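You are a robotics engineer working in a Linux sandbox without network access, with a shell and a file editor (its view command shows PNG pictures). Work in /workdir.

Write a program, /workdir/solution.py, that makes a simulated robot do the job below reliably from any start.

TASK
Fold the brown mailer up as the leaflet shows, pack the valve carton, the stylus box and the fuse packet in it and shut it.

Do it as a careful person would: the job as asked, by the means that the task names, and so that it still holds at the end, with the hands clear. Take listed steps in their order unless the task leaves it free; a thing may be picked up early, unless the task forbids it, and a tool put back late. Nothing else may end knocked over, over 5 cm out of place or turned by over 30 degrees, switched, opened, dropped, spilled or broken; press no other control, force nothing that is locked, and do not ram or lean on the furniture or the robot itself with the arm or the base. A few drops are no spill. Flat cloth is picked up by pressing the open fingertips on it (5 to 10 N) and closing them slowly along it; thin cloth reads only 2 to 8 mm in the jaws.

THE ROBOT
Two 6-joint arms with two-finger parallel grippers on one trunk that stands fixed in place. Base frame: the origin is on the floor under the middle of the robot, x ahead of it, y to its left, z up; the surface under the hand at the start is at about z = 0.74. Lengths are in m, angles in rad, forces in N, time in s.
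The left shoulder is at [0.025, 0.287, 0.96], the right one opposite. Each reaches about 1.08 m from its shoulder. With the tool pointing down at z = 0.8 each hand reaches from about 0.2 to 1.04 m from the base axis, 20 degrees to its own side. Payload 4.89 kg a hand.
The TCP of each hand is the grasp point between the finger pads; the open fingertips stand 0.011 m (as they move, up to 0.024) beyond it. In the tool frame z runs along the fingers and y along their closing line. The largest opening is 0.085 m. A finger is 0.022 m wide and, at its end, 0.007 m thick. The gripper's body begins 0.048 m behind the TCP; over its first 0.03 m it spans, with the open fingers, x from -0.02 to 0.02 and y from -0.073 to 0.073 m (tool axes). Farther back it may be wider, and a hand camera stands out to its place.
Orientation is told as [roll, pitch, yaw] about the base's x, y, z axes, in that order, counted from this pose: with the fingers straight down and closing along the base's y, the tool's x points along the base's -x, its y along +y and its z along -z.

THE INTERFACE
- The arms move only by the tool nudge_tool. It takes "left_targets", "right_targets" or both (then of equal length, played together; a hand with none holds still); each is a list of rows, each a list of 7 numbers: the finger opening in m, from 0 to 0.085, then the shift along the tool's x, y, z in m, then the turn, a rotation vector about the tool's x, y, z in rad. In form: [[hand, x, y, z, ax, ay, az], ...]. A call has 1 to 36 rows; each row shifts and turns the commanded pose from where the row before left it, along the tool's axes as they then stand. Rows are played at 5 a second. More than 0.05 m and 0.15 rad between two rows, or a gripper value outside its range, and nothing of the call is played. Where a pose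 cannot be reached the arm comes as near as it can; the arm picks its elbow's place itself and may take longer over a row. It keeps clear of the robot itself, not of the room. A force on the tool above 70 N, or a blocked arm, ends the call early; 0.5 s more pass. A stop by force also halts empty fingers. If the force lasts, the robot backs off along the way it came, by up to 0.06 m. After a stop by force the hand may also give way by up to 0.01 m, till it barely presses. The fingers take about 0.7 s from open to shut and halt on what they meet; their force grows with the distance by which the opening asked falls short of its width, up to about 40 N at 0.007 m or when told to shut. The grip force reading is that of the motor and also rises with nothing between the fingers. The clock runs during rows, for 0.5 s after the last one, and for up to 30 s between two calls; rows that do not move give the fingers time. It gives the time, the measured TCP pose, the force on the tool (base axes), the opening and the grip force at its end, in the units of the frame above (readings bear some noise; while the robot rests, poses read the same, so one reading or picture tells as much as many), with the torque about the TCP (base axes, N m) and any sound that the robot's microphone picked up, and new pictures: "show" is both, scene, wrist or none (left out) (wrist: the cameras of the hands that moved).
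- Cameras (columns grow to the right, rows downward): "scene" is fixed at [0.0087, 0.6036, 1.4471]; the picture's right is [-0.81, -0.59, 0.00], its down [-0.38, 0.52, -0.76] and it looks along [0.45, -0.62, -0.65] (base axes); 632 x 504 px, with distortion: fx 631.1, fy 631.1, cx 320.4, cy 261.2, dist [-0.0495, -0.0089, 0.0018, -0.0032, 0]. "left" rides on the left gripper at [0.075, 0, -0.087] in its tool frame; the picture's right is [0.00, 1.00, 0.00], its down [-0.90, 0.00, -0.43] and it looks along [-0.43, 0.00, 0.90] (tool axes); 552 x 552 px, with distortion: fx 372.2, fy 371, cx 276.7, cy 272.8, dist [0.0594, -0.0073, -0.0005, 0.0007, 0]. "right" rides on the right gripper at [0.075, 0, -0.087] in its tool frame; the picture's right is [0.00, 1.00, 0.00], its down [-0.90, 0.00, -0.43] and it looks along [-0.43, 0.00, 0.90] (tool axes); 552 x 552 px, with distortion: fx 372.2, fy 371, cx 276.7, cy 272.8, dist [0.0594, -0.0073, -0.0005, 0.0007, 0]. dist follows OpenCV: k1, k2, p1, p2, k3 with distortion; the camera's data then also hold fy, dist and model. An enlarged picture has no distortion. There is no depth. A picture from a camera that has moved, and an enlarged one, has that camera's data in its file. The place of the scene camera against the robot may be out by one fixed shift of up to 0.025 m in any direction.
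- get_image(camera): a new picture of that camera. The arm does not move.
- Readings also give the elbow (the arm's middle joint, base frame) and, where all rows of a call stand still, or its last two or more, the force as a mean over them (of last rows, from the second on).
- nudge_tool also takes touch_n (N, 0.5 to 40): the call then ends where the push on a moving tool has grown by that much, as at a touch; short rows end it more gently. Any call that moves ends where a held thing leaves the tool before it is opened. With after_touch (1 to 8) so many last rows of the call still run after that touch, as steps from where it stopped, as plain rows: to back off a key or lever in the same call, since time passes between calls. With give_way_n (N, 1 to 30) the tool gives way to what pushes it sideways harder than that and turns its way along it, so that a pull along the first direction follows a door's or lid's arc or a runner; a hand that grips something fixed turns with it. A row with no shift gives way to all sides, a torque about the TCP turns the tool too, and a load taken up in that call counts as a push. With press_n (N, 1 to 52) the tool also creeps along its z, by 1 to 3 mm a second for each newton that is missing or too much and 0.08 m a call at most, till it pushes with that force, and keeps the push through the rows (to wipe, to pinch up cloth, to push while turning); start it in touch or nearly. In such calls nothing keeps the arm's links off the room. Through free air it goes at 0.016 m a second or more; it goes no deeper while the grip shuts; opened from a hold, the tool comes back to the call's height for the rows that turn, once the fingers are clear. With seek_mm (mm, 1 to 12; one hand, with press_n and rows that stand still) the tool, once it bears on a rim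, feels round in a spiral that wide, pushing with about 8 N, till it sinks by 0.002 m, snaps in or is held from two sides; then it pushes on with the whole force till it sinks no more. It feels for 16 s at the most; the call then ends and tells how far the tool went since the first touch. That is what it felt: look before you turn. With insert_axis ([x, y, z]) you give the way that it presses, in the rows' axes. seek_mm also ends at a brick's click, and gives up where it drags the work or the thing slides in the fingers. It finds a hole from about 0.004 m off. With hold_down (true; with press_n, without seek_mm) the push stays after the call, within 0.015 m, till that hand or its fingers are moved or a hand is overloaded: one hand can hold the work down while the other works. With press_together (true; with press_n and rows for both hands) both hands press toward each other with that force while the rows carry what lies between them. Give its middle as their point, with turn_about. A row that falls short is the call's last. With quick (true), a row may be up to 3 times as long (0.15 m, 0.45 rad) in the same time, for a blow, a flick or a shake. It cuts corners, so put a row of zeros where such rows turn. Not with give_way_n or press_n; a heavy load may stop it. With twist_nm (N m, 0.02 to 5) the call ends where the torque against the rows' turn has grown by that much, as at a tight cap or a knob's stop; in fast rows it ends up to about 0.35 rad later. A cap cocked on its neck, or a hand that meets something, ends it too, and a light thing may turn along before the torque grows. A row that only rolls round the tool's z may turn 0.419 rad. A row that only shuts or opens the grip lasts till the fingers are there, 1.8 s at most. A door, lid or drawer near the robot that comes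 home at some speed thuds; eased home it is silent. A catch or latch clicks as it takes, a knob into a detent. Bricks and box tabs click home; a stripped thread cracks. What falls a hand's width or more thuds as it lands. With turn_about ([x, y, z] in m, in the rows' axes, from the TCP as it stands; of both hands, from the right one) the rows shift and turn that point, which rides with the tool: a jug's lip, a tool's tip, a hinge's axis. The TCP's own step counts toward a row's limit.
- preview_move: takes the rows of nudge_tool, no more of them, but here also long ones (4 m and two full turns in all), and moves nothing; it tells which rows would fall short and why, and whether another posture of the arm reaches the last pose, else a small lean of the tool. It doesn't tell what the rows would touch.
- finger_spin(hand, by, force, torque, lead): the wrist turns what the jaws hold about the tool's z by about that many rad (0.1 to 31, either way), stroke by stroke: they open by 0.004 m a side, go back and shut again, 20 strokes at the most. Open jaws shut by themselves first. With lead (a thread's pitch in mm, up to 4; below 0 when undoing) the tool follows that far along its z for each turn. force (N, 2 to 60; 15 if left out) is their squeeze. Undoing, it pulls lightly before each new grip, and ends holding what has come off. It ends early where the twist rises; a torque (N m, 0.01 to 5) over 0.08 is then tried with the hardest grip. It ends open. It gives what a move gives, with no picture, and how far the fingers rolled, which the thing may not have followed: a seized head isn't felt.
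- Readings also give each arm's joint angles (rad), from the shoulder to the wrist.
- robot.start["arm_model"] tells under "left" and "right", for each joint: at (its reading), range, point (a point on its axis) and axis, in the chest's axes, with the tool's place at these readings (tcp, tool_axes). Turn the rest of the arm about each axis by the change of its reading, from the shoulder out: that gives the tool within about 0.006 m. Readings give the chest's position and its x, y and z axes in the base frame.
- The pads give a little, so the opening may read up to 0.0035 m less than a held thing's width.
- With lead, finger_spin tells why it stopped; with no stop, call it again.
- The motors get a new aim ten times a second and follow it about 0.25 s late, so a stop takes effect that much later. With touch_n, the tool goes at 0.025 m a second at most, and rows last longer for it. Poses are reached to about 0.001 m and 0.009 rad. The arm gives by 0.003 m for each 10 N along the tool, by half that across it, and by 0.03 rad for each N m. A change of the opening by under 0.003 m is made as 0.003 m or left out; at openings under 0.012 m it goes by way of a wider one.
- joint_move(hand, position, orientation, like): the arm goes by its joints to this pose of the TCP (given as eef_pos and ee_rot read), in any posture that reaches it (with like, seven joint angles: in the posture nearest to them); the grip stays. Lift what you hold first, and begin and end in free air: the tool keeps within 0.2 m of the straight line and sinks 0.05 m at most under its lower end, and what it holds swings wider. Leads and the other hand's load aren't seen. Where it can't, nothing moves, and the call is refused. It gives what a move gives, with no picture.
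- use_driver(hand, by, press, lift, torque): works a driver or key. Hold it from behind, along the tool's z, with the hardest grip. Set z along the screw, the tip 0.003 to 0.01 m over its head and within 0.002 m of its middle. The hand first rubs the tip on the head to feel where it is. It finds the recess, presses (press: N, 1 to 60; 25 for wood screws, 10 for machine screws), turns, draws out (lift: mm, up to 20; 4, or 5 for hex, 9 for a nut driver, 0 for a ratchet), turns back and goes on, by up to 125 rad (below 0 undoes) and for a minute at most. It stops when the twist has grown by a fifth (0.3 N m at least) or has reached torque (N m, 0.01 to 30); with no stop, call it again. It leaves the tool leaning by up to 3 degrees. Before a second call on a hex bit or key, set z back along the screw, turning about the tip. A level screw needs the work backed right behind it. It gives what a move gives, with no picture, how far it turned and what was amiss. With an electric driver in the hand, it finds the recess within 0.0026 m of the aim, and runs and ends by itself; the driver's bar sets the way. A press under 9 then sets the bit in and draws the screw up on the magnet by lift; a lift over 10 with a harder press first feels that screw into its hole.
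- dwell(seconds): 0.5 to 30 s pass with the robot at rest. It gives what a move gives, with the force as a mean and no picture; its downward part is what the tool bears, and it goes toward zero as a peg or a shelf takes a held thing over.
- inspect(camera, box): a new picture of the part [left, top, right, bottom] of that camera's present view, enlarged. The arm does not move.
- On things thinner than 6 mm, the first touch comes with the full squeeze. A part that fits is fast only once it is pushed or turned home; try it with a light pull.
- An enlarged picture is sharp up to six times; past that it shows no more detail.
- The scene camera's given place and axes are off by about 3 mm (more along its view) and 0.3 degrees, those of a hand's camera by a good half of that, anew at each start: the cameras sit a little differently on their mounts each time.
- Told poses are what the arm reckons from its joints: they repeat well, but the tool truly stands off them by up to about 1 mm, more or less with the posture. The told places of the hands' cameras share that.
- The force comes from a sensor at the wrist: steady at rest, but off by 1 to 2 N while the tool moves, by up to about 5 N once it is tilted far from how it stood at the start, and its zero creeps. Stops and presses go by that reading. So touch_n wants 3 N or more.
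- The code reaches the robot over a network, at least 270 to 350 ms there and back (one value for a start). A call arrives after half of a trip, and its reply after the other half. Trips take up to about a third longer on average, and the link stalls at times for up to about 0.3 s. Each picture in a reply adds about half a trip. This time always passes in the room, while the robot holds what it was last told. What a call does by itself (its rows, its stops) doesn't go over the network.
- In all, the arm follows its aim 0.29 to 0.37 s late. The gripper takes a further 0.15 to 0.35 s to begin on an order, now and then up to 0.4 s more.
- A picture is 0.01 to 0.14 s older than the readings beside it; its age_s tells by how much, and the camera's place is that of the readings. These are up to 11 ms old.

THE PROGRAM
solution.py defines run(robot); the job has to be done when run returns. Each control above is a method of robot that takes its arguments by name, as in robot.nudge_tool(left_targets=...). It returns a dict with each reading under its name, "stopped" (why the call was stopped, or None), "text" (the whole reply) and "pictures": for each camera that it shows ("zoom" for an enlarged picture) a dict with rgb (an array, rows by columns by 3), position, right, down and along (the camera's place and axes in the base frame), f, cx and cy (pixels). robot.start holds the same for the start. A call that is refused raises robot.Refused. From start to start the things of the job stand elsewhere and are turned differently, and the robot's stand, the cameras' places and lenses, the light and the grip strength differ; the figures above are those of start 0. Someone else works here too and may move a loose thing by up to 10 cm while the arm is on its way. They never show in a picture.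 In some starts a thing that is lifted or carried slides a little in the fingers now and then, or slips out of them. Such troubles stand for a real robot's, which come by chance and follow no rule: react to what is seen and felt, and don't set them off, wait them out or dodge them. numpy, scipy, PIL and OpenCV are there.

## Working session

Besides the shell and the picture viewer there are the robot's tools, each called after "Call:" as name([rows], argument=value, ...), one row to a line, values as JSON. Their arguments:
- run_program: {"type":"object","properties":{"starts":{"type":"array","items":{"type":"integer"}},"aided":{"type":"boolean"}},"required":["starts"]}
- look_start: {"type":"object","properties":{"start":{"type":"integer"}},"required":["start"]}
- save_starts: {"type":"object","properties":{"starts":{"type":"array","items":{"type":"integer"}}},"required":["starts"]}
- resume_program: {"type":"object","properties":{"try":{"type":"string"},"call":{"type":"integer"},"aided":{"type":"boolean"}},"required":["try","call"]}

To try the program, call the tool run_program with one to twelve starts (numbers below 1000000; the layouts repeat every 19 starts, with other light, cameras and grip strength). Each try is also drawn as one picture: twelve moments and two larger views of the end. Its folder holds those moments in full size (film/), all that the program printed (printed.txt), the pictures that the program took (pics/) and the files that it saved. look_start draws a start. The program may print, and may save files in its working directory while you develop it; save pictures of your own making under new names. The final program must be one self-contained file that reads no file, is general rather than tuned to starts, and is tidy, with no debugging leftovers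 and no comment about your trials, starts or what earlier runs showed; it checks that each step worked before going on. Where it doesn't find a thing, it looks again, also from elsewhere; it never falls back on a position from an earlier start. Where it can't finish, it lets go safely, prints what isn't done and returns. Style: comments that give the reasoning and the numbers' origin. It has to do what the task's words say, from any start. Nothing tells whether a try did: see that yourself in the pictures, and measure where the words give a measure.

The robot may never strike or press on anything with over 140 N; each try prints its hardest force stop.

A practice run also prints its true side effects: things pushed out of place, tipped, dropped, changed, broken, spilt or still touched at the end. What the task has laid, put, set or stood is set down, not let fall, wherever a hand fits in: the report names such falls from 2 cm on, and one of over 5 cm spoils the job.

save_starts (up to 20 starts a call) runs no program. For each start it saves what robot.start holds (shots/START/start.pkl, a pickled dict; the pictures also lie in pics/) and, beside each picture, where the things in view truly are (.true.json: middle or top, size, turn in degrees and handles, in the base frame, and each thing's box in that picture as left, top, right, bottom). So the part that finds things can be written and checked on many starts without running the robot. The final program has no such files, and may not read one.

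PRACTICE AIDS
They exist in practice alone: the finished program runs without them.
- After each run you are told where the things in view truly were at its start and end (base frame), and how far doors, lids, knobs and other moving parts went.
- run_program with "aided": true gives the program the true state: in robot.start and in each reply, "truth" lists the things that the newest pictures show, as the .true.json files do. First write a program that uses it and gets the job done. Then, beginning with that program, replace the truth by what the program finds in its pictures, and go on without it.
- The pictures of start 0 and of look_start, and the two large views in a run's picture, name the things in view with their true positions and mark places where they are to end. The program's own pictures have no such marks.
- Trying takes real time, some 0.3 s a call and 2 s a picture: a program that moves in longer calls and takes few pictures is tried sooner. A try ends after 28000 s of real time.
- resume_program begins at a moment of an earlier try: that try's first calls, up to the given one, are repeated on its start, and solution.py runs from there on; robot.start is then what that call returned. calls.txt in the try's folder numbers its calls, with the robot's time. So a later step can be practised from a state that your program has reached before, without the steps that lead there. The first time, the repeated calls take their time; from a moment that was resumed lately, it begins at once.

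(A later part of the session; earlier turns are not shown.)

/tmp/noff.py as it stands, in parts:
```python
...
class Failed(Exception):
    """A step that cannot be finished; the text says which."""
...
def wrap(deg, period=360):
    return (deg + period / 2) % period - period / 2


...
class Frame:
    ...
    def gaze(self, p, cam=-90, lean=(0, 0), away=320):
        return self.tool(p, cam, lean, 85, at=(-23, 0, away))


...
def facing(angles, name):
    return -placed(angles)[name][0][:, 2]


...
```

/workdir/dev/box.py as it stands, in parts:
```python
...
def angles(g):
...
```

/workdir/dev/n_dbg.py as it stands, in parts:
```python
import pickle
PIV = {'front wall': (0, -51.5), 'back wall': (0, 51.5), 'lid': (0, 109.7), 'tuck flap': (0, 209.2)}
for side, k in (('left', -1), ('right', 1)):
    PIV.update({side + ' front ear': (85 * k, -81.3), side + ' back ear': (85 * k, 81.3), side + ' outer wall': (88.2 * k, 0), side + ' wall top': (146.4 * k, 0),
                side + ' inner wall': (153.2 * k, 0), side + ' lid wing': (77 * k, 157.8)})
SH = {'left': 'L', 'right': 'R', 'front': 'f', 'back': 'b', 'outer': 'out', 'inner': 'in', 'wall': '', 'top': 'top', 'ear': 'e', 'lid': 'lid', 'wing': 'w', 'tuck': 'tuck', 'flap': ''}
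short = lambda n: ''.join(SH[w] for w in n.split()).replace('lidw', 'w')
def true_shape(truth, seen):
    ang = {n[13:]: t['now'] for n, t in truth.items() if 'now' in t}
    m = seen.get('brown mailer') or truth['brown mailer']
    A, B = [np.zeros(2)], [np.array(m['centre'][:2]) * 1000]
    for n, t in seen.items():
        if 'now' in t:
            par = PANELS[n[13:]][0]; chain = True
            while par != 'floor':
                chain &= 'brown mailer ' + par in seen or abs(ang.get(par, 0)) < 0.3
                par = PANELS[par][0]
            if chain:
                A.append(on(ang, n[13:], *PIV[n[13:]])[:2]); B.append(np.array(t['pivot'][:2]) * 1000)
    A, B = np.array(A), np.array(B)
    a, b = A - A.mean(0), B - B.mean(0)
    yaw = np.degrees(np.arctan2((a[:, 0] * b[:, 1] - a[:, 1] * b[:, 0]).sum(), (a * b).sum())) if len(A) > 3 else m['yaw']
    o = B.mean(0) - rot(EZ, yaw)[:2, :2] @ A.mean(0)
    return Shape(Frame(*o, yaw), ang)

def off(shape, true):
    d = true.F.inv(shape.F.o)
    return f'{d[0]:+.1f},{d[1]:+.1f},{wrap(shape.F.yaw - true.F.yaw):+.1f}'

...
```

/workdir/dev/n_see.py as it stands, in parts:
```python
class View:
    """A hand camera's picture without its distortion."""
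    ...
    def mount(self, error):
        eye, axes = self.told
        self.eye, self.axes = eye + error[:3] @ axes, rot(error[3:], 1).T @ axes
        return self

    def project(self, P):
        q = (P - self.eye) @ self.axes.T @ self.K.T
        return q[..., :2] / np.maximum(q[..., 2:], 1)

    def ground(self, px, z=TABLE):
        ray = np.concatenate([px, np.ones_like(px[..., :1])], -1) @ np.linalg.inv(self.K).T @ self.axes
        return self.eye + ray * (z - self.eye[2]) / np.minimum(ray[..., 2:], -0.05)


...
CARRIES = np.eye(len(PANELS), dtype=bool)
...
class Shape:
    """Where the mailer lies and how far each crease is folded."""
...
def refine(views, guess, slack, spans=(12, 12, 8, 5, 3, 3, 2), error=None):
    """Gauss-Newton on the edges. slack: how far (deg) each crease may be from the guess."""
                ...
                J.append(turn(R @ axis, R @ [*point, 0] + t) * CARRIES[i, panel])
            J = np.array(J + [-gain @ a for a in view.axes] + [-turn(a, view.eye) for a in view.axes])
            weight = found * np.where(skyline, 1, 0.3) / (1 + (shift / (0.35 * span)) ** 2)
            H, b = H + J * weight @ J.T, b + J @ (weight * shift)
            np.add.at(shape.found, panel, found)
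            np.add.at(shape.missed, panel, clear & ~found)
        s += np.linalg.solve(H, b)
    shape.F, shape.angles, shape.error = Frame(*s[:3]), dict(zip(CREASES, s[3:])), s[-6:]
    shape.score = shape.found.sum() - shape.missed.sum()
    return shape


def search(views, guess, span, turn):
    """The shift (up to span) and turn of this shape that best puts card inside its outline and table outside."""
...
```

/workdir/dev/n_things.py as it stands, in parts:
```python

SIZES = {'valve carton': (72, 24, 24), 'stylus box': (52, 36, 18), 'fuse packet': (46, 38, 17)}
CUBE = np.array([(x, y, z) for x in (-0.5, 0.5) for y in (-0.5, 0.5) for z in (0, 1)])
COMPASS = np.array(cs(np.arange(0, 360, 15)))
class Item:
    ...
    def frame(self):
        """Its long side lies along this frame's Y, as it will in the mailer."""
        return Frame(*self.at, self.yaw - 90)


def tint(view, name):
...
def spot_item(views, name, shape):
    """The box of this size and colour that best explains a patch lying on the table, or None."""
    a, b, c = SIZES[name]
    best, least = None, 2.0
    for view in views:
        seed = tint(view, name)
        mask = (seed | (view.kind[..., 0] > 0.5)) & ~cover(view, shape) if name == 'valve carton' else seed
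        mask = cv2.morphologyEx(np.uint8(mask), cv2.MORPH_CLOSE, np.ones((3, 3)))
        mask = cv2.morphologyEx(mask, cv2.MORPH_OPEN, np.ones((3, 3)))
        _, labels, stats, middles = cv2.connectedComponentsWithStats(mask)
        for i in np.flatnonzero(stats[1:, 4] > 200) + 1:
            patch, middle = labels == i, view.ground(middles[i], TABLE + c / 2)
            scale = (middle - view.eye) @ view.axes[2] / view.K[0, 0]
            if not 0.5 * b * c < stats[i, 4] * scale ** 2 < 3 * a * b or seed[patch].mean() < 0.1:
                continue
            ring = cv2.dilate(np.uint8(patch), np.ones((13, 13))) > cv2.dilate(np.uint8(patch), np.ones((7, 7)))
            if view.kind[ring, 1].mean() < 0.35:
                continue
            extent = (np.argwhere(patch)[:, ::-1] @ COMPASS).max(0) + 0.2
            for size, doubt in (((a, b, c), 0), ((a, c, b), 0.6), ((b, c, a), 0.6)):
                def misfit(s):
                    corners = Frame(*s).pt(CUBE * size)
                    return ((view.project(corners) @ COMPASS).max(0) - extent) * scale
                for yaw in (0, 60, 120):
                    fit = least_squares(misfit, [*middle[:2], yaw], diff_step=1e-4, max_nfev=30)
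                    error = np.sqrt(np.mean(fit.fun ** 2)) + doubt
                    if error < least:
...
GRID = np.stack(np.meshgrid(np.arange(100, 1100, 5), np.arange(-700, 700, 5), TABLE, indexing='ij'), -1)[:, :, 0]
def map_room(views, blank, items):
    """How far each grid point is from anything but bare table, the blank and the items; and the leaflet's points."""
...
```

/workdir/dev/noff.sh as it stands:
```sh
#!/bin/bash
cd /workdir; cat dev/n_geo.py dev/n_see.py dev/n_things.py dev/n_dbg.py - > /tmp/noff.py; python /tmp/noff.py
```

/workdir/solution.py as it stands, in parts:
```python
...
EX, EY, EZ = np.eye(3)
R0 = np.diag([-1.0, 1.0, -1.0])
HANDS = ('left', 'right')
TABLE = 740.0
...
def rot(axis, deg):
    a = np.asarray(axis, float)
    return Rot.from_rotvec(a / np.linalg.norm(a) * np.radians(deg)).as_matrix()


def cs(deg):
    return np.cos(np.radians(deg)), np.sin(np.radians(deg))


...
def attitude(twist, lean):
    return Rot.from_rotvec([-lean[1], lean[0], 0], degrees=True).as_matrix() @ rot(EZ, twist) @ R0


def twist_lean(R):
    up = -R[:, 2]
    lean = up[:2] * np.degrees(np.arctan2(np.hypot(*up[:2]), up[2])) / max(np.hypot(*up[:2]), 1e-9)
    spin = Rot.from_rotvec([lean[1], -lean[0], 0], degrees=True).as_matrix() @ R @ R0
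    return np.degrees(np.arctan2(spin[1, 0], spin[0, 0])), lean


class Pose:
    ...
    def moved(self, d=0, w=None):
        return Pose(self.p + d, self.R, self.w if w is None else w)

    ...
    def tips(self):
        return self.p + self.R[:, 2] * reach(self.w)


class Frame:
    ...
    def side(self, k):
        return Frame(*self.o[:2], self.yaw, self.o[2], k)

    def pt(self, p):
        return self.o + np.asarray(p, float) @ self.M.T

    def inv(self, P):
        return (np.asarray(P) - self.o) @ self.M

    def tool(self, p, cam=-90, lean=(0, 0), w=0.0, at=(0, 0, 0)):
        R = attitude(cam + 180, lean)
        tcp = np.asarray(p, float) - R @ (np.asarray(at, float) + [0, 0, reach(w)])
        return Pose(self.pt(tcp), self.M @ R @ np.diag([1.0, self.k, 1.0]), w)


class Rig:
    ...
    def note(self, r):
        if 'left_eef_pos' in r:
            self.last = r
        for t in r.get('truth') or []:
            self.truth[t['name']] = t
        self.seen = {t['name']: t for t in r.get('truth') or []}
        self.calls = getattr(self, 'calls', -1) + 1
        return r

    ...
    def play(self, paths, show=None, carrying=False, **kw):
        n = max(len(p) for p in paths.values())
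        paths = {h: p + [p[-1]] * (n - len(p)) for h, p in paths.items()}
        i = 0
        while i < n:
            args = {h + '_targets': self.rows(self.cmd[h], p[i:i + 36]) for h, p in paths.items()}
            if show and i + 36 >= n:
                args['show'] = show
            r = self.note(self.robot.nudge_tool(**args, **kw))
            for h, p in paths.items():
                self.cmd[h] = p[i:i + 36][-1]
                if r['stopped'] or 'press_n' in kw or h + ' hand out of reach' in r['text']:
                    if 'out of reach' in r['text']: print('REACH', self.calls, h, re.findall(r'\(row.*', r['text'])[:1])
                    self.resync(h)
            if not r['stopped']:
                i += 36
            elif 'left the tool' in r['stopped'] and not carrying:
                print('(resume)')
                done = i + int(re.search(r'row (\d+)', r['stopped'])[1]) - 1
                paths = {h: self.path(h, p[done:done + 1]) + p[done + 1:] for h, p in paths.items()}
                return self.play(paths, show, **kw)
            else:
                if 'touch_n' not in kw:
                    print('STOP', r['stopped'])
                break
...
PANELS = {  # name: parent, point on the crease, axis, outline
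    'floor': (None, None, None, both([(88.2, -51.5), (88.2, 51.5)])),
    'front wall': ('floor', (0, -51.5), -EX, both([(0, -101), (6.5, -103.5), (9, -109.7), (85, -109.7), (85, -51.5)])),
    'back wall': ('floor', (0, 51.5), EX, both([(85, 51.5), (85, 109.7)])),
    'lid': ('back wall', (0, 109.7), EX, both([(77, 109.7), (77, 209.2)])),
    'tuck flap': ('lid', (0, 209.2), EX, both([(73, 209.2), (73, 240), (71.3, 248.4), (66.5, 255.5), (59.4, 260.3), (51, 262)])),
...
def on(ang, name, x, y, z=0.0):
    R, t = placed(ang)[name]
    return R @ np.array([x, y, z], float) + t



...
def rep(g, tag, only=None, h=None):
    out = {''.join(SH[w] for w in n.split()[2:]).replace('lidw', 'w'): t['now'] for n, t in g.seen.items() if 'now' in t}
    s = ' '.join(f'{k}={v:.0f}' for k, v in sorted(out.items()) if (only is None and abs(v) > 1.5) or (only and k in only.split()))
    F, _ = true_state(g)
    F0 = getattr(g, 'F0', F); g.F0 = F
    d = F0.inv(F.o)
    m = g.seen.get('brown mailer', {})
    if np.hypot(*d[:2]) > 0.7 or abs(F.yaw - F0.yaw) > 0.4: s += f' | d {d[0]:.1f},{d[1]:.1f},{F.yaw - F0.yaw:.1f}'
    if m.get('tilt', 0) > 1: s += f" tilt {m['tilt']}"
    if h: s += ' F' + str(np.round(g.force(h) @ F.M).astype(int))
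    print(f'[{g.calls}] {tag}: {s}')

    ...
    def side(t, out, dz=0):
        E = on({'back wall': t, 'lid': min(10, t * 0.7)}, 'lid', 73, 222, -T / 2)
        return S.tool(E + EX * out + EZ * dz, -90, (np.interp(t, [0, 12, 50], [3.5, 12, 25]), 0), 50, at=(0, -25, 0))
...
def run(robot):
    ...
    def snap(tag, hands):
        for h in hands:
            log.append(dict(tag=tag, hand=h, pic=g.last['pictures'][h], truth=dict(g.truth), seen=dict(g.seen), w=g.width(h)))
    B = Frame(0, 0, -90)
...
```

View /workdir/pics/t2.png

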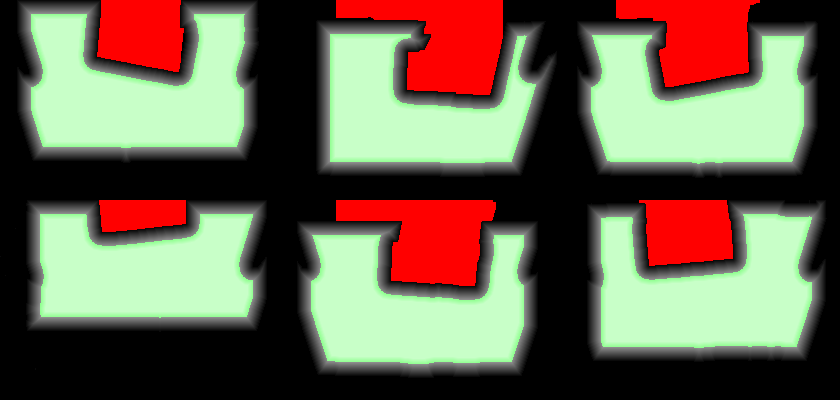

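```bash
cd /workdir; python - <<'E'
s=open('dev/n_things.py').read()
s=s.replace("""                    corners = Frame(*s).pt(CUBE * size)
                    return ((view.project(corners) @ COMPASS).max(0) - extent) * scale
""","""                    gap = (view.project(Frame(*s).pt(CUBE * size)) @ COMPASS).max(0) - extent
                    return (gap - np.clip(gap.mean(), -1.5, 1.5)) * scale
""").replace("best, least = None, 2.0","best, least = None, 2.2").replace(".max(0) + 0.2",".max(0)")
s+='''
def spot_packed(view, name, F):
    """The middle (mailer frame) of this item's colour within the walls, or None."""
    q = F.inv(view.ground(np.argwhere(tint(view, name))[:, ::-1].astype(float), TABLE + T + 0.8 * SIZES[name][2]))
    q = q[(np.abs(q[:, 0]) < 78) & (np.abs(q[:, 1]) < 50)]
    return np.median(q[:, :2], axis=0) if len(q) > 250 else None

'''
open('dev/n_things.py','w').write(s)
E
cat > dev/n_rig.py <<'E'

class Stuck(Exception):
    """A move that met something unexpected, or missed what it should have met."""


class Rig:
    def __init__(self, robot):
        self.robot, self.last = robot, robot.start
        self.cmd = {h: self.pose(h) for h in HANDS}
        self.trail = {h: [] for h in HANDS}

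    def width(self, h):
        return self.last[h + '_width'] * 1000

    def pose(self, h):
        R = Rot.from_euler('xyz', self.last[h + '_ee_rot']).as_matrix() @ R0
        return Pose(np.array(self.last[h + '_eef_pos']) * 1000, R, float(np.clip(self.width(h), 0, 85)))

    def force(self, h):
        return np.array(self.last.get(h + '_mean force', self.last[h + '_ft_force']))

    def resync(self, h):
        self.cmd[h] = self.pose(h).moved(w=self.cmd[h].w)

    def path(self, h, poses, step=45, turn=8):
        out, a = [], self.cmd[h]
        for b in poses:
            (ta, la), (tb, lb) = twist_lean(a.R), twist_lean(b.R)
            swing = np.hypot(tb - ta, np.linalg.norm(lb - la))
            n = int(max(1, np.ceil(np.linalg.norm(b.p - a.p) / step), np.ceil(swing / turn)))
            for u in np.arange(1, n + 1) / n:
                out.append(Pose(a.p + (b.p - a.p) * u, attitude(ta + (tb - ta) * u, la + (lb - la) * u), b.w))
            a = b
        return out

    def rows(self, h, path):
        rows, a = [], self.cmd[h]
        for b in path:
            turn = Rot.from_matrix(a.R.T @ b.R).as_rotvec()
            rows.append([float(v) for v in (b.w / 1000, *(a.R.T @ (b.p - a.p) / 1000), *turn)])
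            a = b
        return rows

    def play(self, paths, carrying=False, show='none', **options):
        """Plays the hands' paths together. True if a touch that was asked for ended them."""
        n = max(map(len, paths.values()))
        paths = {h: p + p[-1:] * (n - len(p)) for h, p in paths.items()}
        for i in range(0, n, 36):
            self.last = self.robot.nudge_tool(**{h + '_targets': self.rows(h, p[i:i + 36]) for h, p in paths.items()},
                                              show=show if i + 36 >= n else 'none', **options)
            stop = self.last['stopped']
            row = re.search(r'row (\d+)', stop or '')
            done = min(n, i + (36 if not stop else int(row[1]) - 1 if row else 0))
            for h, p in paths.items():
                self.trail[h] += p[i:done]
                self.cmd[h] = p[min(done, n - 1) if stop else done - 1]
                if stop or 'press_n' in options or h + ' hand out of reach' in self.last['text']:
                    self.resync(h)
            if stop and 'left the tool' in stop and not carrying:
                rest = {h: self.path(h, p[done:done + 1]) + p[done + 1:] for h, p in paths.items()}
                return self.play(rest, carrying, show, **options)
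            if stop and ('touch_n' not in options or 'left the tool' in stop):
                raise Stuck(stop)
            if stop:
                return True
        return False

    def go(self, h, *poses, step=45, turn=8, **options):
        return self.play({h: self.path(h, poses, step, turn)}, **options)

    def raised(self, pose, z):
        return pose.moved(EZ * max(0, TABLE + z - pose.tips[2]))

    def over(self, h, pose, z, *then, **options):
        """Up till the tips are z over the table, across, and down to the pose."""
        return self.go(h, self.raised(self.cmd[h], z), self.raised(pose, z), pose, *then, **options)

    def touch(self, h, pose, newton=5, **options):
        """Goes toward the pose till something is felt; gives the height that was left."""
        self.go(h, pose, step=2, touch_n=newton, **options)
        return self.pose(h).p[2] - pose.p[2]

    def press(self, h, newton, path=None, **options):
        a = self.cmd[h]
        self.play({h: path or [a] * 6}, press_n=newton, insert_axis=[float(v) for v in a.R.T @ -EZ], **options)

    def let_go(self, h):
        self.resync(h)
        a = self.cmd[h].moved(w=min(85, self.cmd[h].w + 10 * (self.cmd[h].w > 0)))
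        self.play({h: [a.moved(EZ * z) for z in (0, 10, 20, 25, 25)]})
        self.resync(h)

    def back_out(self, h):
        """The way that the hand came in is the one way known to be open."""
        if self.trail[h]:
            self.go(h, *self.trail[h][::-1])

    def wait(self, seconds):
        for left in range(seconds, 0, -30):
            self.last = self.robot.dwell(seconds=min(left, 30))

E
cat > dev/n_moves.py <<'E'

TIP = np.array([(x, y, 0.0) for x in (-11, 11) for y in (-7, 7)] + [(x, y, -6.0) for x in (-8, 8) for y in (-12, 12)])
FINGER = np.array([(0, 0, 0), (0, 7, 0), (0, 12, -6)], float)


def against(S, P, n, cam, lean):
    """Shut fingertips bearing on the plane through P with outward normal n."""
    R = attitude(cam + 180, lean)
    corners = TIP[:4 if abs(R[:, 0] @ n) > 0.95 else 8] @ R.T
    return S.tool(P - (corners @ n).min() * n, cam, lean)


def land(g, h, at, over):
    """Feels down to where at(0) would touch; gives how much higher it was met."""
    g.over(h, at(27), over, at(27))
    dz = g.touch(h, at(-5)) - 5.3
    if not -4.5 < dz < 5:
        raise Stuck(f'met a surface {dz:.0f} mm off its height')
    return dz


def hold(g, S, place):
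    at, over = {
        'flat floor': (lambda z: S.tool([10, 0, T + z], 180, (-25, 0), 50, at=(11, 0, 0)), 60),
        'side panel': (lambda z: S.tool([-172, 0, T + z], 180, (-15, 0), 50, at=(11, 0, 0)), 60),
        'floor corner': (lambda z: S.tool([-55, 15, T + z], -90, (-35, -5), at=(0, 7, 0)), 100),
        'floor': (lambda z: against(S, np.array([-20, 1, T + z]), EZ, -132, (-10, -6)), 110),
        'rim': (lambda z: S.tool([-89.5, -18, 60.5 + z], 180, (-15, 0), 36, at=(-3.5, 0, 0)), 130),
    }[place]
    land(g, S.far, at, over)
    g.press(S.far, 35, hold_down=True)


def drag(g, h, stops, grab):
    """Presses on the card at this point of the first frame and slides it through the others."""
    at = lambda F, z: F.tool([*grab, T + z], -90, (0, 0), 70)
    land(g, h, lambda z: at(stops[0], z), 100)
    g.press(h, 20)
    dz = g.cmd[h].p[2] - at(stops[0], 0).p[2]
    g.press(h, 20, g.path(h, [at(F, dz) for F in stops[1:]], 12, 4))
    g.let_go(h)


def lift_lid(g, S, seen):
    h = S.near

    def at(t, out, dz=0):
        edge = on({'back wall': t, 'lid': min(10, t * 0.7)}, 'lid', 73, 222, -T / 2)
        return S.tool(edge + EX * out + EZ * dz, -90, (np.interp(t, [0, 12, 50], [3.5, 12, 25]), 0), 50, at=(0, -25, 0))
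    t0 = max(0, (seen['back wall'] + 0.66 * seen['lid']) / 1.46)
    t0, dz = (0, land(g, h, lambda z: at(0, 7, z), 120)) if t0 < 1.5 else (t0, 0)
    if t0:
        g.over(h, at(t0, 25), 150)
    g.go(h, at(t0, 6, dz), *[at(t0, -4.5, dz)] * 2, step=4)
    g.go(h, *[at(t, -4.5 - min(t, 25) * 0.08, dz) for t in (2, 5, 9, 14, 20, 27, 34, 41, 48, 55, 62, 70) if t > t0])
    g.go(h, at(60, -5), at(50, -4), at(42, -3), at(36, 0), at(32, 10), at(32, 80), step=20)


def swing_lid(g, S, seen):
    h = S.near

    def at(t, lid=8, out=0):
        lean = np.interp(t, [40, 80, 120], [25, 5, 0])
        point = on({'back wall': t, 'lid': lid}, 'lid', 96, 200, -T / 2)
        slope = np.array([0, *cs(max(t + lid, 90 - lean))])
        return S.tool(point - 20 * slope + EY * out, 0, (0, lean), 50, at=(0, -25, 0))
    t0 = seen['back wall'] + 0.6 * seen['lid'] - 4
    g.over(h, at(t0, 0, 20).moved(S.M @ [70, 0, 20]), 200, at(t0, 0, 20), at(t0, 0))
    g.go(h, *map(at, np.arange(t0, 139, 7)[1:]), at(139), at(139))
    g.go(h, *map(at, np.arange(132, 55, -8)), at(58).moved(S.M @ [70, 0, 0]))


def back_push(S, t, out=0):
    a = {'back wall': t}
    lean = (np.interp(t, [120, 160], [48, 35]), np.interp(t, [50, 80, 110], [38, 18, 0]))
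    return against(S, on(a, 'back wall', 58, 98, -T / 2 - out), facing(a, 'back wall'), -90, lean)


def bend_back(g, S, seen, peak, dwell):
    h, aside = S.near, S.M @ [110, 0, 20]
    at = lambda t, out=0: back_push(S, t, out)
    t0 = min(seen['back wall'] - 6, 72)
    g.over(h, at(t0, 10).moved(aside), 170)
    g.go(h, at(t0, 10), step=25)
    g.go(h, *map(at, np.arange(t0, peak, 7)), at(peak), at(peak))
    g.wait(dwell)
    g.go(h, *map(at, np.arange(peak, t0, -6)), at(t0, 5), at(t0, 5).moved(aside))


def prise_front(g, S, seen):
    h = S.near

    def at(t, out, dz, preload=0):
        edge = on({'front wall': t}, 'front wall', -22, -109.7, -T / 2)
        c, s = cs(t)
        return against(S, edge + [0, preload * c - out, dz - preload * s], -EY, -90, (0, 0))
    g.go(h, S.tool([110, -120, 150]))
    t0 = seen['front wall'] * (seen['front wall'] > 3)
    dz = land(g, h, lambda z: at(0, 7, z), 80)
    g.go(h, at(t0, 6, dz), *[at(t0, 0, dz, 5)] * 2, step=4)
    g.go(h, *[at(t, 0, dz, 5 + t / 30) for t in np.linspace(t0, 55, 9)[1:]])
    g.go(h, at(55, 10, dz + 10), at(55, 40, dz + 5), step=10)
    g.go(h, S.tool([110, -120, 110]))


def front_push(S, t, x, out=0):
    a, lean = {'front wall': t}, (15, -np.interp(t, [30, 80, 120], [15, 8, 5]))
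    if t < 90 + lean[1]:
        R = attitude(90, lean)
        P, n = on(a, 'front wall', x, -109.7, -T / 2) + R[:, 2] * np.interp(t, [15, 30], [8, 14]), R[:, 0]
    else:
        P, n = on(a, 'front wall', x, -97.7, -T / 2), facing(a, 'front wall')
    return against(S, P - EY * out, n, -90, lean)


def bend_front(g, S, seen, peak, dwell, x):
    h = S.near
    at = lambda t, out=0: front_push(S, t, x, out)
    t0 = np.clip(seen['front wall'] - 4, 20, 70)
    g.go(h, S.tool([110, -120, 150]))
    g.over(h, at(t0, 20), 90, at(t0))
    g.go(h, *map(at, np.arange(t0, peak, 6)), at(peak), at(peak))
    g.wait(dwell)
    g.go(h, *map(at, np.arange(peak, 70, -7)), at(70, 20), at(70, 20).moved(EZ * 50), S.tool([110, -120, 110]))


def fold_ear(g, S, end, tilt, dwell):
    h, name, ky = S.near, f'right {end} ear', 1 if end == 'back' else -1
    cam, lean_x, lean_y = {'back': ([0, -30, -60, -60, -90, -90], [38, 35, 30, 30, 20, 20], [15, 10, 0, -5, -12, -15]),
                           'front': ([-90, -75, -60, -60, -90, -90], [40, 35, 30, 30, 35, 30], [-15, -12, 0, 0, 0, 5])}[end]

    def at(t):
        a = {end + ' wall': tilt, name: t}
        f = lambda values: np.interp(t, [0, 25, 50, 90, 110, 166], values)
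        return against(S, on(a, name, 119, ky * 66.5, -T / 2), facing(a, name), f(cam), (f(lean_x), f(lean_y)))
    g.over(h, at(-50).moved(S.M @ [40, 0, 10]), 170, at(-50).moved(S.M @ [20, 0, 3]), at(-50))
    g.go(h, *map(at, np.linspace(-50, 163, 21)[1:]), at(163))
    g.wait(dwell)
    g.go(h, *map(at, np.linspace(163, 75, 9)[1:]), at(75).moved(S.M @ [35, 0, 0]))


def lift_side(g, S, seen):
    h = S.near
    at = lambda x, z, lean=0, up=0: S.tool([x, 0, z], 0, (lean, 0), at=(-11, 0, -up))
    dz = land(g, h, lambda z: at(219, z), 100)
    g.go(h, at(218, dz), *[at(209, dz)] * 2, step=4)
    g.go(h, *[at(209 - z * z / 155, z + dz) for z in (4, 9, 15, 22, 28, 33, 33)])
    g.go(h, *[at(209 - z * z / 155 + out, z + dz) for z, out in ((27, 0), (21, 0.5), (15, 1), (11, 2), (8, 4), (6, 8))], at(220, 3), at(220, dz))

    def arc(t, r, lean):
        c, s = cs(t)
        return at(88.2 + r * c, r * s + dz, lean, 10)
    g.go(h, *[arc(*p) for p in ((4.8, 122, 0), (4.8, 120.5, 0), (8, 120, 3), (12, 120, 12), (16, 119.5, 22), (21, 119, 32), (28, 118, 40),
                                (35, 116, 45), (42, 114, 45), (50, 112, 45), (60, 112, 45), (70, 112, 45), (80, 112, 45), (80, 112, 45))])
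    g.go(h, *[arc(t, 112, 45) for t in (70, 60, 50, 40, 30)], arc(28, 150, 45), step=20)


def roll_side(g, S, seen):
    h = S.near

    def at(outer, top, inner, s, lean, outside=None):
        a = {'right outer wall': outer, 'right wall top': top, 'right inner wall': inner}
        profile = FINGER @ attitude(90, (lean, 0)).T
        P = on(a, 'right inner wall', 153.2 + s, 0, -T / 2) - profile[np.argmin(profile @ facing(a, 'right inner wall'))]
        w = 60 if outside is None else (outside - P[0]) / cs(lean)[0]
        return S.tool(P, -90, (lean, -8), w, at=(0, w / 2, 0))
    g.over(h, at(30, 0, 0, 46, 20).moved(S.M @ [50, 0, 0]), 150, at(35, 0, 0, 46, 20))
    g.go(h, *[at(*p) for p in ((50, 3, 3, 46, 20), (70, 5, 5, 46, 15), (90, 7, 6, 48, 10), (92, 15, 12, 50, 10), (92, 35, 13, 50, 10))], step=8)
    for p in ((92, 60, 13, 50, 10), (91, 80, 13, 46, 10), (90, 96, 14, 42, 10), (90, 98, 30, 42, 8, 91), (90, 98, 45, 42, 5, 91),
              (90, 95, 62, 42, 3, 91), (90, 86, 82, 42, 0, 90.5), (90, 82, 94, 42, 0, 90), (90, 86, 96, 42, 0, 89.5)):
        g.go(h, at(*p), at(*p), step=8)
    pinch = lambda z, w: S.tool([85, 0, z], -90, (0, -8), w)
    for z in (17, 14):
        g.go(h, *[pinch(z, 7)] * 3, step=8)
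    g.go(h, *[pinch(14, 30)] * 3, pinch(120, 30))


def seat(g, S):
    at = lambda z: S.tool([85, -5, z])
    g.over(S.near, at(72), 110, at(72))
    height = 54 + g.touch(S.near, at(54), 22)
    g.go(S.near, at(70), at(110))
    return height


def fold_flap(g, S, seen):
    h = S.near

    def at(t, w, out=0):
        a = {'back wall': seen['back wall'], 'lid': seen['lid'], 'tuck flap': t}
        return S.tool(on(a, 'tuck flap', 47 + out, 245.2), 90 + sum(a.values()), (90, 0)).moved(w=w)
    t0 = seen['tuck flap']
    g.over(h, at(t0, 60, 60), 180)
    g.go(h, *[at(t0, 60)] * 2, step=20)
    g.go(h, *[at(t0, 0)] * 6)
    g.go(h, *[at(t, 0) for t in np.r_[np.arange(t0, 105, 6), 105, 105]])
    g.go(h, *[at(t, 0) for t in np.linspace(105, 60, 7)])
    g.go(h, *[at(60, 30)] * 4, at(60, 30, 60))


def fold_wing(g, S, dwell):
    h = S.near

    def at(t):
        f = lambda values: np.interp(t, [0, 30, 90, 130, 170], values)
        a = {'back wall': f([87, 90, 88, 84, 81]), 'lid': f([0, 8, 0, -3, -6]), 'right lid wing': t}
        return against(S, on(a, 'right lid wing', 113, 157.7, -T / 2), facing(a, 'right lid wing'),
                       f([180, 180, 165, 145, 130]), (f([55, 55, 55, 50, 42]), f([5, 0, -18, -38, -50])))
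    g.over(h, at(-30).moved(S.M @ [50, 0, 20]), 170, at(-30).moved(S.M @ [25, 0, 5]), at(-30))
    g.go(h, *map(at, np.linspace(-30, 165, 25)[1:]), at(165))
    g.wait(dwell)
    g.go(h, *map(at, np.linspace(165, 75, 10)[1:]), at(75).moved(S.M @ [45, 0, 10]))


def tuck_flap(g, S, seen):
    h = S.near

    def at(lid, flap, s, out=0):
        a = {'back wall': 88, 'lid': lid, 'tuck flap': flap}
        lean = (12, -np.interp(lid + flap, [70, 170], [0, 32]))
        corners = TIP[:4] @ attitude(90, lean).T
        return S.tool(on(a, 'tuck flap', 15, 209.2 + s, -T / 2 - out) - corners[np.argmin(corners @ facing(a, 'tuck flap'))], -90, lean)
    g.over(h, at(0, 50, 44, 12), 240)
    g.go(h, *[at(*p) for p in ((0, 53, 44), (5, 65, 44), (10, 76, 44), (15, 82, 36), (30, 88, 35), (30, 88, 35))], step=8)
    for p in ((45, 92, 33), (50, 104, 32), (55, 110, 32), (62, 108, 32), (68, 104, 30)):
        g.go(h, at(*p), at(*p), step=8)
    g.go(h, at(68, 104, 30, 25), at(68, 104, 30, 25).moved(EZ * 70), step=8)


def press_lid(g, S, seen):
    h = S.near
    at = lambda lid, out=0: S.tool(on({'back wall': 88, 'lid': lid}, 'lid', 0, 194.7, -T / 2 - out), -90, (12, 0), at=(11, 0, 0))
    t0 = seen['lid'] + seen['back wall'] - 92
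    g.over(h, at(t0, 15), 160)
    g.go(h, *map(at, np.r_[np.arange(t0, 92, 4), 92, 92, 95, 95]), step=5)
    g.go(h, at(85), at(85).moved(EZ * 60), step=8)

E
cat > dev/n_job.py <<'E'

BASE = Frame(0, 0, -90)
SIDE = {1: 'right', -1: 'left'}
HUB = (0, 40)
TRIES = 3


def sweep(name, low, high, step=12, **others):
    return [{name: a, **others} for a in range(low, high + 1, step)]


def side_wall(k):
    return [f'{SIDE[k]} {part}' for part in ('outer wall', 'wall top', 'inner wall')]


class Job:
    def __init__(self, robot):
        self.g = Rig(robot)
        self.error = {h: np.zeros(6) for h in HANDS}
        self.shape, self.slack, self.items, self.holder = None, {}, {}, None

    # ---- looking

    def snap(self, poses):
        g, paths = self.g, {}
        for h, pose in poses.items():
            a = g.raised(g.cmd[h], 130)
            paths[h] = g.path(h, [a, pose.moved(w=a.w)] + [pose] * (2 + 3 * (a.w < 80)))
        g.play(paths, show='wrist')
        for h in poses:
            g.trail[h] = [g.cmd[h]]
        return [View(g.last['pictures'][h], h).mount(self.error[h]) for h in poses]

    def rest(self, h):
        g = self.g
        a = g.raised(g.cmd[h], 130)
        g.go(h, a, BASE.side(1 if h == 'right' else -1).tool([300, 440, 300], w=a.w))

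    def fit(self, views, guesses):
        starts = [Shape(self.shape.F, {**self.shape.angles, **guess}) for guess in guesses or [{}]]
        best = max((refine(views, s, self.slack) for s in starts), key=lambda s: s.score)
        if not best.sound:
            F = max((refine(views, search(views, s, 130, 30), self.slack) for s in starts[::3]), key=lambda s: s.score).F
            best = max([best] + [refine(views, Shape(F, s.angles), self.slack) for s in starts], key=lambda s: s.score)
        return best

    def look(self, k, guesses=()):
        S, self.views = self.shape.F.side(k), []
        for name in {name for guess in guesses for name in guess}:
            carried = CARRIES[list(PANELS).index(name)]
            self.slack.update({n: 12 for n, c in zip(PANELS, carried) if c})
        for point, lean, away in (((30, 10, 50), (22, 0), 320), ((40, 30, 50), (38, 8), 360), ((90, 0, 50), (12, 0), 420)):
            self.views += self.snap({S.near: S.gaze(point, -90, lean, away)})
            shape = self.fit(self.views, guesses)
            if shape.sound:
                self.shape = shape
                return shape.F.side(k)
        raise Failed('the mailer cannot be made out')

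    def survey(self, names):
        """High views of the whole table, and more of them while something is missing."""
        self.g.play({h: self.g.path(h, [self.g.raised(self.g.cmd[h], 380)]) for h in HANDS})
        views = []
        for batch in (((200, 700), (230, 400)), ((380, 560), (150, 540)), ((330, 800), (400, 420), (150, 340))):
            for x, y in batch:
                views += self.snap({SIDE[k]: BASE.side(k).gaze([x, y, 0], away=380) for k in SIDE})
            if not self.shape:
                blank = refine(views, search(views, Shape(Frame(480, 0, 0), {}), 240, 180), {})
                self.shape = blank if blank.sound else None
            if self.shape:
                found = {name: spot_item(views, name, self.shape) for name in names}
                if all(found.values()):
                    self.items.update(found)
                    return views
        raise Failed('not found: ' + (', '.join(n for n in names if not found[n]) if self.shape else 'the mailer'))

    def calibrate(self):
        for k, h in SIDE.items():
            self.rest(SIDE[-k])
            S, views = self.shape.F.side(k), []
            for point, cam, lean, away in (((0, 40, 0), 180, (0, 0), 330), ((0, 20, 0), -90, (0, 0), 260),
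                                           ((0, 40, 0), 0, (10, 0), 330), ((30, 10, 50), -90, (22, 0), 320)):
                views += self.snap({h: S.gaze(point, cam, lean, away)})
            shape = refine(views, self.fit(views, ()), {}, error=np.array([2, 2, 2, 0.2, 0.2, 0.2]))
            if shape.sound:
                self.shape, self.error[h] = shape, shape.error

    # ---- the items

    def pick(self, name, lean):
        g = self.g
        for _ in range(2 * TRIES):
            item = self.items[name]
            k = 1 if item.at[1] < self.shape.F.o[1] else -1
            h = SIDE[k]
            self.rest(SIDE[-k])
            g.go(h, g.raised(g.cmd[h], 260))
            for away in (170, 330):
                item = spot_item(self.snap({h: Frame(*item.at, -90).gaze([0, 10, 0], away=away)}), name, self.shape)
                if item:
                    break
                item = self.items[name]
            else:
                self.survey([name])
                continue
            at = lambda z, w: item.frame().tool([0, 0, z], -90, (0, lean), w)
            self.items[name] = item
            width = item.size[1]
            g.go(h, at(110, 85), *[at(item.size[2] + 30, 85)] * 3, show='wrist')
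            again = spot_item([View(g.last['pictures'][h], h).mount(self.error[h])], name, self.shape)
            if not again or np.linalg.norm(again.at - item.at) > 12 or abs(wrap(again.yaw - item.yaw, 180)) > 15:
                self.items[name] = again or item
                continue
            self.items[name] = item = again
            g.go(h, *[at(item.size[2] + 12, width + 26)] * 2)
            if g.touch(h, at(5, width + 26), 8) < 3:
                g.go(h, *[at(5, width - 8)] * 6)
                if abs(g.width(h) - width + 1.5) < 4:
                    return h, item
            g.go(h, *[g.cmd[h].moved(w=width + 26)] * 4)
        raise Failed(f'the {name} cannot be picked up')

    def carry(self, h, width, *poses):
        self.g.go(h, *poses, step=30, carrying=True)
        if abs(self.g.width(h) - width + 1.5) > 5:
            raise Stuck('the grip is lost')

    def release(self, h, width):
        g = self.g
        a = g.pose(h).moved(w=width)
        g.go(h, *[a] * 5)
        g.go(h, a.moved(EZ * 30), step=10)

    def park(self, name, free, hub):
        g = self.g
        for _ in range(TRIES):
            h, item = self.pick(name, 0)
            ok = (free > 65) & (GRID[..., 1] * (1 if h == 'left' else -1) > 385) & (np.abs(GRID[..., 0] - 560) < 170)
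            for other in self.items.values():
                ok &= (other is item) | (np.linalg.norm(GRID[..., :2] - other.at, axis=-1) > 115)
            width = item.size[1]
            goal = Item(*min(GRID[ok][:, :2], key=lambda p: np.linalg.norm(p - item.at), default=item.at), 0, item.size)
            at = lambda thing, z: thing.frame().tool([0, 0, 5 + z], w=width - 8)
            try:
                self.carry(h, width, at(item, 30), at(goal, 30), at(goal, 14))
                g.touch(h, at(goal, -1.5), 8, carrying=True)
            except Stuck:
                self.items[name] = Item(*g.pose(h).tips[:2], 0, item.size)
                self.release(h, width + 20)
                continue
            self.release(h, width + 20)
            self.items[name] = goal
            return
        raise Failed(f'the {name} cannot be put aside')

    def pack(self, name, x, push):
        g = self.g
        for attempt in range(TRIES + 1):
            F = self.shape.F
            h, item = self.pick(name, -6)
            width, out = item.size[1], 150 if h == 'right' else -150
            at = lambda F, x, y, z: F.tool([x, y, 5 + z], -90, (0, -6), width - 8)
            try:
                self.carry(h, width, at(item.frame(), 0, 0, 30), at(F, 1.5 * out, 4, 30), at(F, out, -4, 30))
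                self.carry(h, width, at(F, out, -4, 72), at(F, x, 4, 72), at(F, x, 4, 72))
                left = g.touch(h, at(F, x, 4, T - 1.5), 8, carrying=True)
                if left > (8 if attempt < TRIES else 28):
                    self.carry(h, width, at(F, x, 4, 72), at(F, 1.7 * out, -4, 72), at(F, 1.7 * out, -4, 25))
                    g.touch(h, at(F, 1.7 * out, -4, -1.5), 8, carrying=True)
            except Stuck:
                pass
            self.items[name] = Item(*g.pose(h).tips[:2], 0, item.size)
            self.release(h, width + 6)
            if self.stow(name, h, width, push):
                return
        raise Failed(f'the {name} is not packed')

    def stow(self, name, h, width, push):
        """Whether the item lies in the mailer. It is pushed toward its side wall to leave room for the fingers."""
        g, k = self.g, 1 if h == 'right' else -1
        for attempt in range(TRIES):
            F = self.look(k).side(1)
            where = spot_packed(self.views[-1], name, F)
            if where is None:
                self.rest(h)
                F = self.look(-k).side(1)
                where = spot_packed(self.views[-1], name, F)
                self.rest(SIDE[-k])
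            if where is None or not push or push * where[0] > 58 - width / 2 or attempt == TRIES - 1:
                return where is not None
            at = lambda x, z: F.tool([x, np.clip(where[1], -5, 8), T + z], -90, (0, -6))
            start = np.clip(where[0] - push * (width / 2 + 22), -45, 45)
            g.go(h, g.cmd[h].moved(w=0))
            g.over(h, at(start, 32), 110, at(start, 32))
            if g.touch(h, at(start, 5), 6) < 3:
                g.touch(h, at(push * (54 - width), 5), 8)
                g.go(h, at(push * (46 - width), 5))

    # ---- folding

    def align(self, hub):
        for _ in range(8):
            F = self.shape.F
            here, turn = F.pt([*HUB, 0])[:2], wrap(-90 - F.yaw)
            if abs(turn) < 4 and np.linalg.norm(here - hub) < 12:
                return
            turn = np.clip(turn, -110, 110)
            corner = (hub[0], here[1]) if hub[0] < here[0] else (here[0], hub[1])
            self.slide([Frame(*p, -90 - turn / 2) for p in (here, corner, hub)] + [Frame(*hub, -90 + turn / 2)], (0, 0),
                       Frame(*(hub - rot(EZ, F.yaw + turn)[:2, :2] @ HUB), F.yaw + turn))
        raise Failed('the blank cannot be turned to face the robot')

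    def slide(self, stops, grab, expected):
        self.rest('left')
        try:
            drag(self.g, 'right', stops, grab)
            self.shape.F = expected
        except Stuck:
            self.g.let_go('right')
        self.look(1)

    def free_holder(self):
        if self.holder:
            self.g.let_go(self.holder)
            self.g.go(self.holder, self.g.raised(self.g.cmd[self.holder], 130))
            self.holder = None

    def held(self, k, place):
        """The far hand holds the mailer down, and the near one has seen that it is still where it was."""
        if self.holder == SIDE[k]:
            self.rest(SIDE[-k])
        self.free_holder()
        for _ in range(TRIES):
            S = self.look(k)
            self.holder = S.far
            try:
                hold(self.g, S, place)
                if np.linalg.norm(self.look(k).o - S.o) < 6:
                    return
            except Stuck:
                pass
            self.free_holder()
            self.rest(S.far)
        raise Failed('the mailer cannot be held down')

    def step(self, k, what, move, guesses, done):
        """Repeats the move, with a look after each go, till the mailer's shape shows that it worked."""
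        for attempt in range(TRIES):
            if done(self.shape):
                return
            S = self.shape.F.side(k)
            try:
                move(S, attempt)
            except Stuck:
                self.g.back_out(S.near)
            self.look(k, guesses)
        if not done(self.shape):
            raise Failed(what)

    def raise_back(self):
        g, wall = self.g, 'back wall'
        self.held(1, 'flat floor')
        self.step(1, 'the lid is not lifted', lambda S, n: lift_lid(g, S, self.shape), sweep(wall, 0, 48, 8), lambda s: s[wall] > 22)
        self.held(1, 'side panel')
        self.step(1, 'the back wall is not raised', lambda S, n: swing_lid(g, S, self.shape), sweep(wall, 30, 94, 8), lambda s: s[wall] > 60)
        self.step(1, 'the back wall does not stay up', lambda S, n: bend_back(g, S, self.shape, 157 + 2 * n, 60),
                  sweep(wall, 66, 98, 8), lambda s: s[wall] > 84)

    def raise_front(self):
        g, wall = self.g, 'front wall'
        self.held(1, 'floor corner')
        self.step(1, 'the front wall is not lifted', lambda S, n: prise_front(g, S, self.shape), sweep(wall, 0, 48), lambda s: s[wall] > 19)
        self.step(1, 'the front wall does not stay up', lambda S, n: bend_front(g, S, self.shape, 154 + 2 * n, 60, -22),
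                  sweep(wall, 24, 108), lambda s: s[wall] > 83)

    def fold_ears(self, k):
        for end in ('back', 'front'):
            ear = f'{SIDE[k]} {end} ear'
            self.step(k, f'the {ear} is not folded in', lambda S, n: fold_ear(self.g, S, end, self.shape[end + ' wall'] - 2, 2 + 10 * n),
                      sweep(ear, -15, 120, 15), lambda s: s[ear] > 72)

    def fold_side(self, k):
        g, (outer, top, inner) = self.g, side_wall(k)
        self.step(k, 'the back wall does not stay up', lambda S, n: bend_back(g, S, self.shape, 96 + 2 * n, 10 * n), (), lambda s: s['back wall'] > 82)
        self.step(k, 'the front wall does not stay up', lambda S, n: bend_front(g, S, self.shape, 96 + 2 * n, 10 * n, 53), (), lambda s: s['front wall'] > 82)
        self.step(k, f'the {SIDE[k]} side is not lifted', lambda S, n: lift_side(g, S, self.shape), sweep(outer, 0, 48), lambda s: s[outer] > 30)

        def roll(S, n):
            roll_side(g, S, self.shape)
            seat(g, S)
        self.step(k, f'the {SIDE[k]} side is not rolled in', roll,
                  [dict(zip(side_wall(k), a)) for a in ((90, 88, 92), (40, 0, 0), (45, 50, 50), (45, 20, 70), (70, 60, 70), (90, 60, 110))],
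                  lambda s: s[outer] > 82 and s[top] + s[inner] > 165)
        self.shape.angles.update({outer: 90, top: 88, inner: 92})
        self.slack.update({name: 1.5 for name in side_wall(k) + [f'{SIDE[k]} back ear', f'{SIDE[k]} front ear']})

    def shut(self):
        g = self.g
        self.held(1, 'rim')
        self.step(1, 'the tuck flap is not folded', lambda S, n: fold_flap(g, S, self.shape), sweep('tuck flap', 0, 84), lambda s: s['tuck flap'] > 42)
        for k in SIDE:
            wing = SIDE[k] + ' lid wing'
            if k < 0:
                self.held(k, 'rim')
            self.step(k, f'the {wing} is not folded', lambda S, n: fold_wing(g, S, 10 * n), sweep(wing, -15, 120, 15), lambda s: s[wing] > 80)
        lids = [{'lid': a, 'tuck flap': b} for a, b in ((0, 55), (20, 60), (35, 62), (50, 62), (56, 100), (66, 100), (78, 96), (92, 90))]
        self.step(-1, 'the flap is not tucked in', lambda S, n: tuck_flap(g, S, self.shape), lids, lambda s: s['lid'] > 52 and s['tuck flap'] > 85)
        self.step(-1, 'the lid is not shut', lambda S, n: press_lid(g, S, self.shape), lids, lambda s: s['lid'] + s['back wall'] > 174)

    def prepare(self):
        views = self.survey(SIZES)
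        free, leaflet = map_room(views, self.shape, self.items.values())
        room = [x for x in range(370, 541, 5) if np.all(np.hypot(leaflet[:, 0] - x, leaflet[:, 1]) > 250)]
        hub = np.array([max(room, default=370), 0])
        beyond = max(hub[0], self.shape.F.pt([*HUB, 0])[0]) + 285
        for name, item in sorted(self.items.items(), key=lambda i: -abs(i[1].at[1])):
            if abs(item.at[1]) < 375 and item.at[0] < beyond:
                self.park(name, free, hub)
        self.rest('left')
        self.look(1)
        self.align(hub)
        self.calibrate()

    def move_out(self):
        self.free_holder()
        for _ in range(TRIES):
            F = self.shape.F
            if F.o[0] < 450:
                self.slide([F, Frame(465, 0, -90)], (0, -10), Frame(465, 0, -90))

    def ears(self):
        self.fold_ears(1)
        self.held(-1, 'floor')
        self.fold_ears(-1)

    def sides(self):
        self.fold_side(-1)
        self.held(1, 'floor')
        self.fold_side(1)
        self.free_holder()

    def fill(self):
        for name, x, push in (('valve carton', -27, -1), ('stylus box', 22, 1), ('fuse packet', -6, 0)):
            self.pack(name, x, push)

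    def clear(self):
        self.free_holder()
        for h in HANDS:
            self.rest(h)


STAGES = ('prepare', 'raise_back', 'move_out', 'raise_front', 'ears', 'sides', 'fill', 'shut')


def run(robot):
    job = Job(robot)
    try:
        for stage in STAGES:
            getattr(job, stage)()
    except (Failed, Stuck) as why:
        print('Not done:', why)
    job.clear()
E
python - <<'E'
s=open('/workdir/dev/n_see.py').read()
s=s.replace("""    shape.score = shape.found.sum() - shape.missed.sum()
""","""    shape.score = shape.found.sum() - shape.missed.sum()
    shape.sound = shape.found.sum() > max(70, 2.5 * shape.missed.sum())
""")
open('/workdir/dev/n_see.py','w').write(s)
E
cat > dev/n_hook.py <<'E'

import base64, traceback
class Spy:
    def __init__(self, robot):
        self.r, self.start, self.Refused = robot, robot.start, robot.Refused
        self.truth, self.seen, self.n, self.t = {}, {}, N0, 0
        self.note(robot.start)
    def note(self, r):
        if r.get('truth'):
            self.seen = {t['name']: t for t in r['truth']}; self.truth.update(self.seen)
        self.t = r.get('time_s', self.t)
        return r
    def dwell(self, **k):
        self.n += 1
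        return self.note(self.r.dwell(**k))
    def nudge_tool(self, **k):
        self.n += 1
        r = self.note(self.r.nudge_tool(**k))
        hs = [h for h in HANDS if h + '_targets' in k]
        if r['stopped'] and 'touch_n' not in k and 'left the tool' not in r['stopped']: say('STOP', r['stopped'])
        if r['stopped'] and 'left the tool' in r['stopped']: say('  (left tool)', hs)
        if 'out of reach' in r['text']: say('REACH', hs, np.round(r[hs[0] + '_eef_pos'], 2), re.findall(r'\(row.*', r['text'])[0][:90] if '(row' in r['text'] else '')
        for l in r['text'].split('\n'):
            if 'sound' in l.lower() or 'click' in l or 'thud' in l: say('  SOUND', l[:70])
        if self.truth and JOB and JOB[0].shape:
            F = JOB[0].shape.F; a = {short(n[13:]): t['now'] for n, t in self.seen.items() if 'now' in t}
            with open('trace.txt', 'a') as f:
                f.write(f"[{self.n}] {CUR[0]} {hs[0][0]} {np.round(F.inv(np.array(r[hs[0] + '_eef_pos']) * 1000)).astype(int)} F{np.round(np.array(r[hs[0] + '_ft_force']) @ F.M).astype(int)} w{r[hs[0] + '_width'] * 1000:.0f} "
                        + ' '.join(f'{k}={v:.0f}' for k, v in sorted(a.items()) if abs(v) > 1.5) + '\n')
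        return r
SPY, JOB, CUR, LOG = [], [], [''], []
def say(*a):
    with open('log.txt', 'a') as f: print(f'[{SPY[0].n}]', *a, file=f)
def named(f):
    def w(*a, **k):
        CUR[0] = f.__name__
        try:
            r = f(*a, **k)
        except Stuck as e:
            say('STUCK', f.__name__, e); raise
        if f.__name__ in ('seat',): say('  seat', round(r, 1))
        return r
    return w
for _n in 'hold drag lift_lid swing_lid bend_back prise_front bend_front fold_ear lift_side roll_side seat fold_flap fold_wing tuck_flap press_lid'.split():
    globals()[_n] = named(globals()[_n])
_fit = Job.fit
def fit(self, views, guesses):
    prior = (self.shape.F, dict(self.shape.angles))
    s = _fit(self, views, guesses); sp = SPY[0]
    tr = true_shape(sp.truth, sp.seen) if sp.truth else None
    LOG.append(dict(n=sp.n, cur=CUR[0], prior=((*prior[0].o[:2], prior[0].yaw), prior[1]), guesses=list(guesses), slack=dict(self.slack), views=[(v.pic, v.hand, self.error[v.hand]) for v in views],
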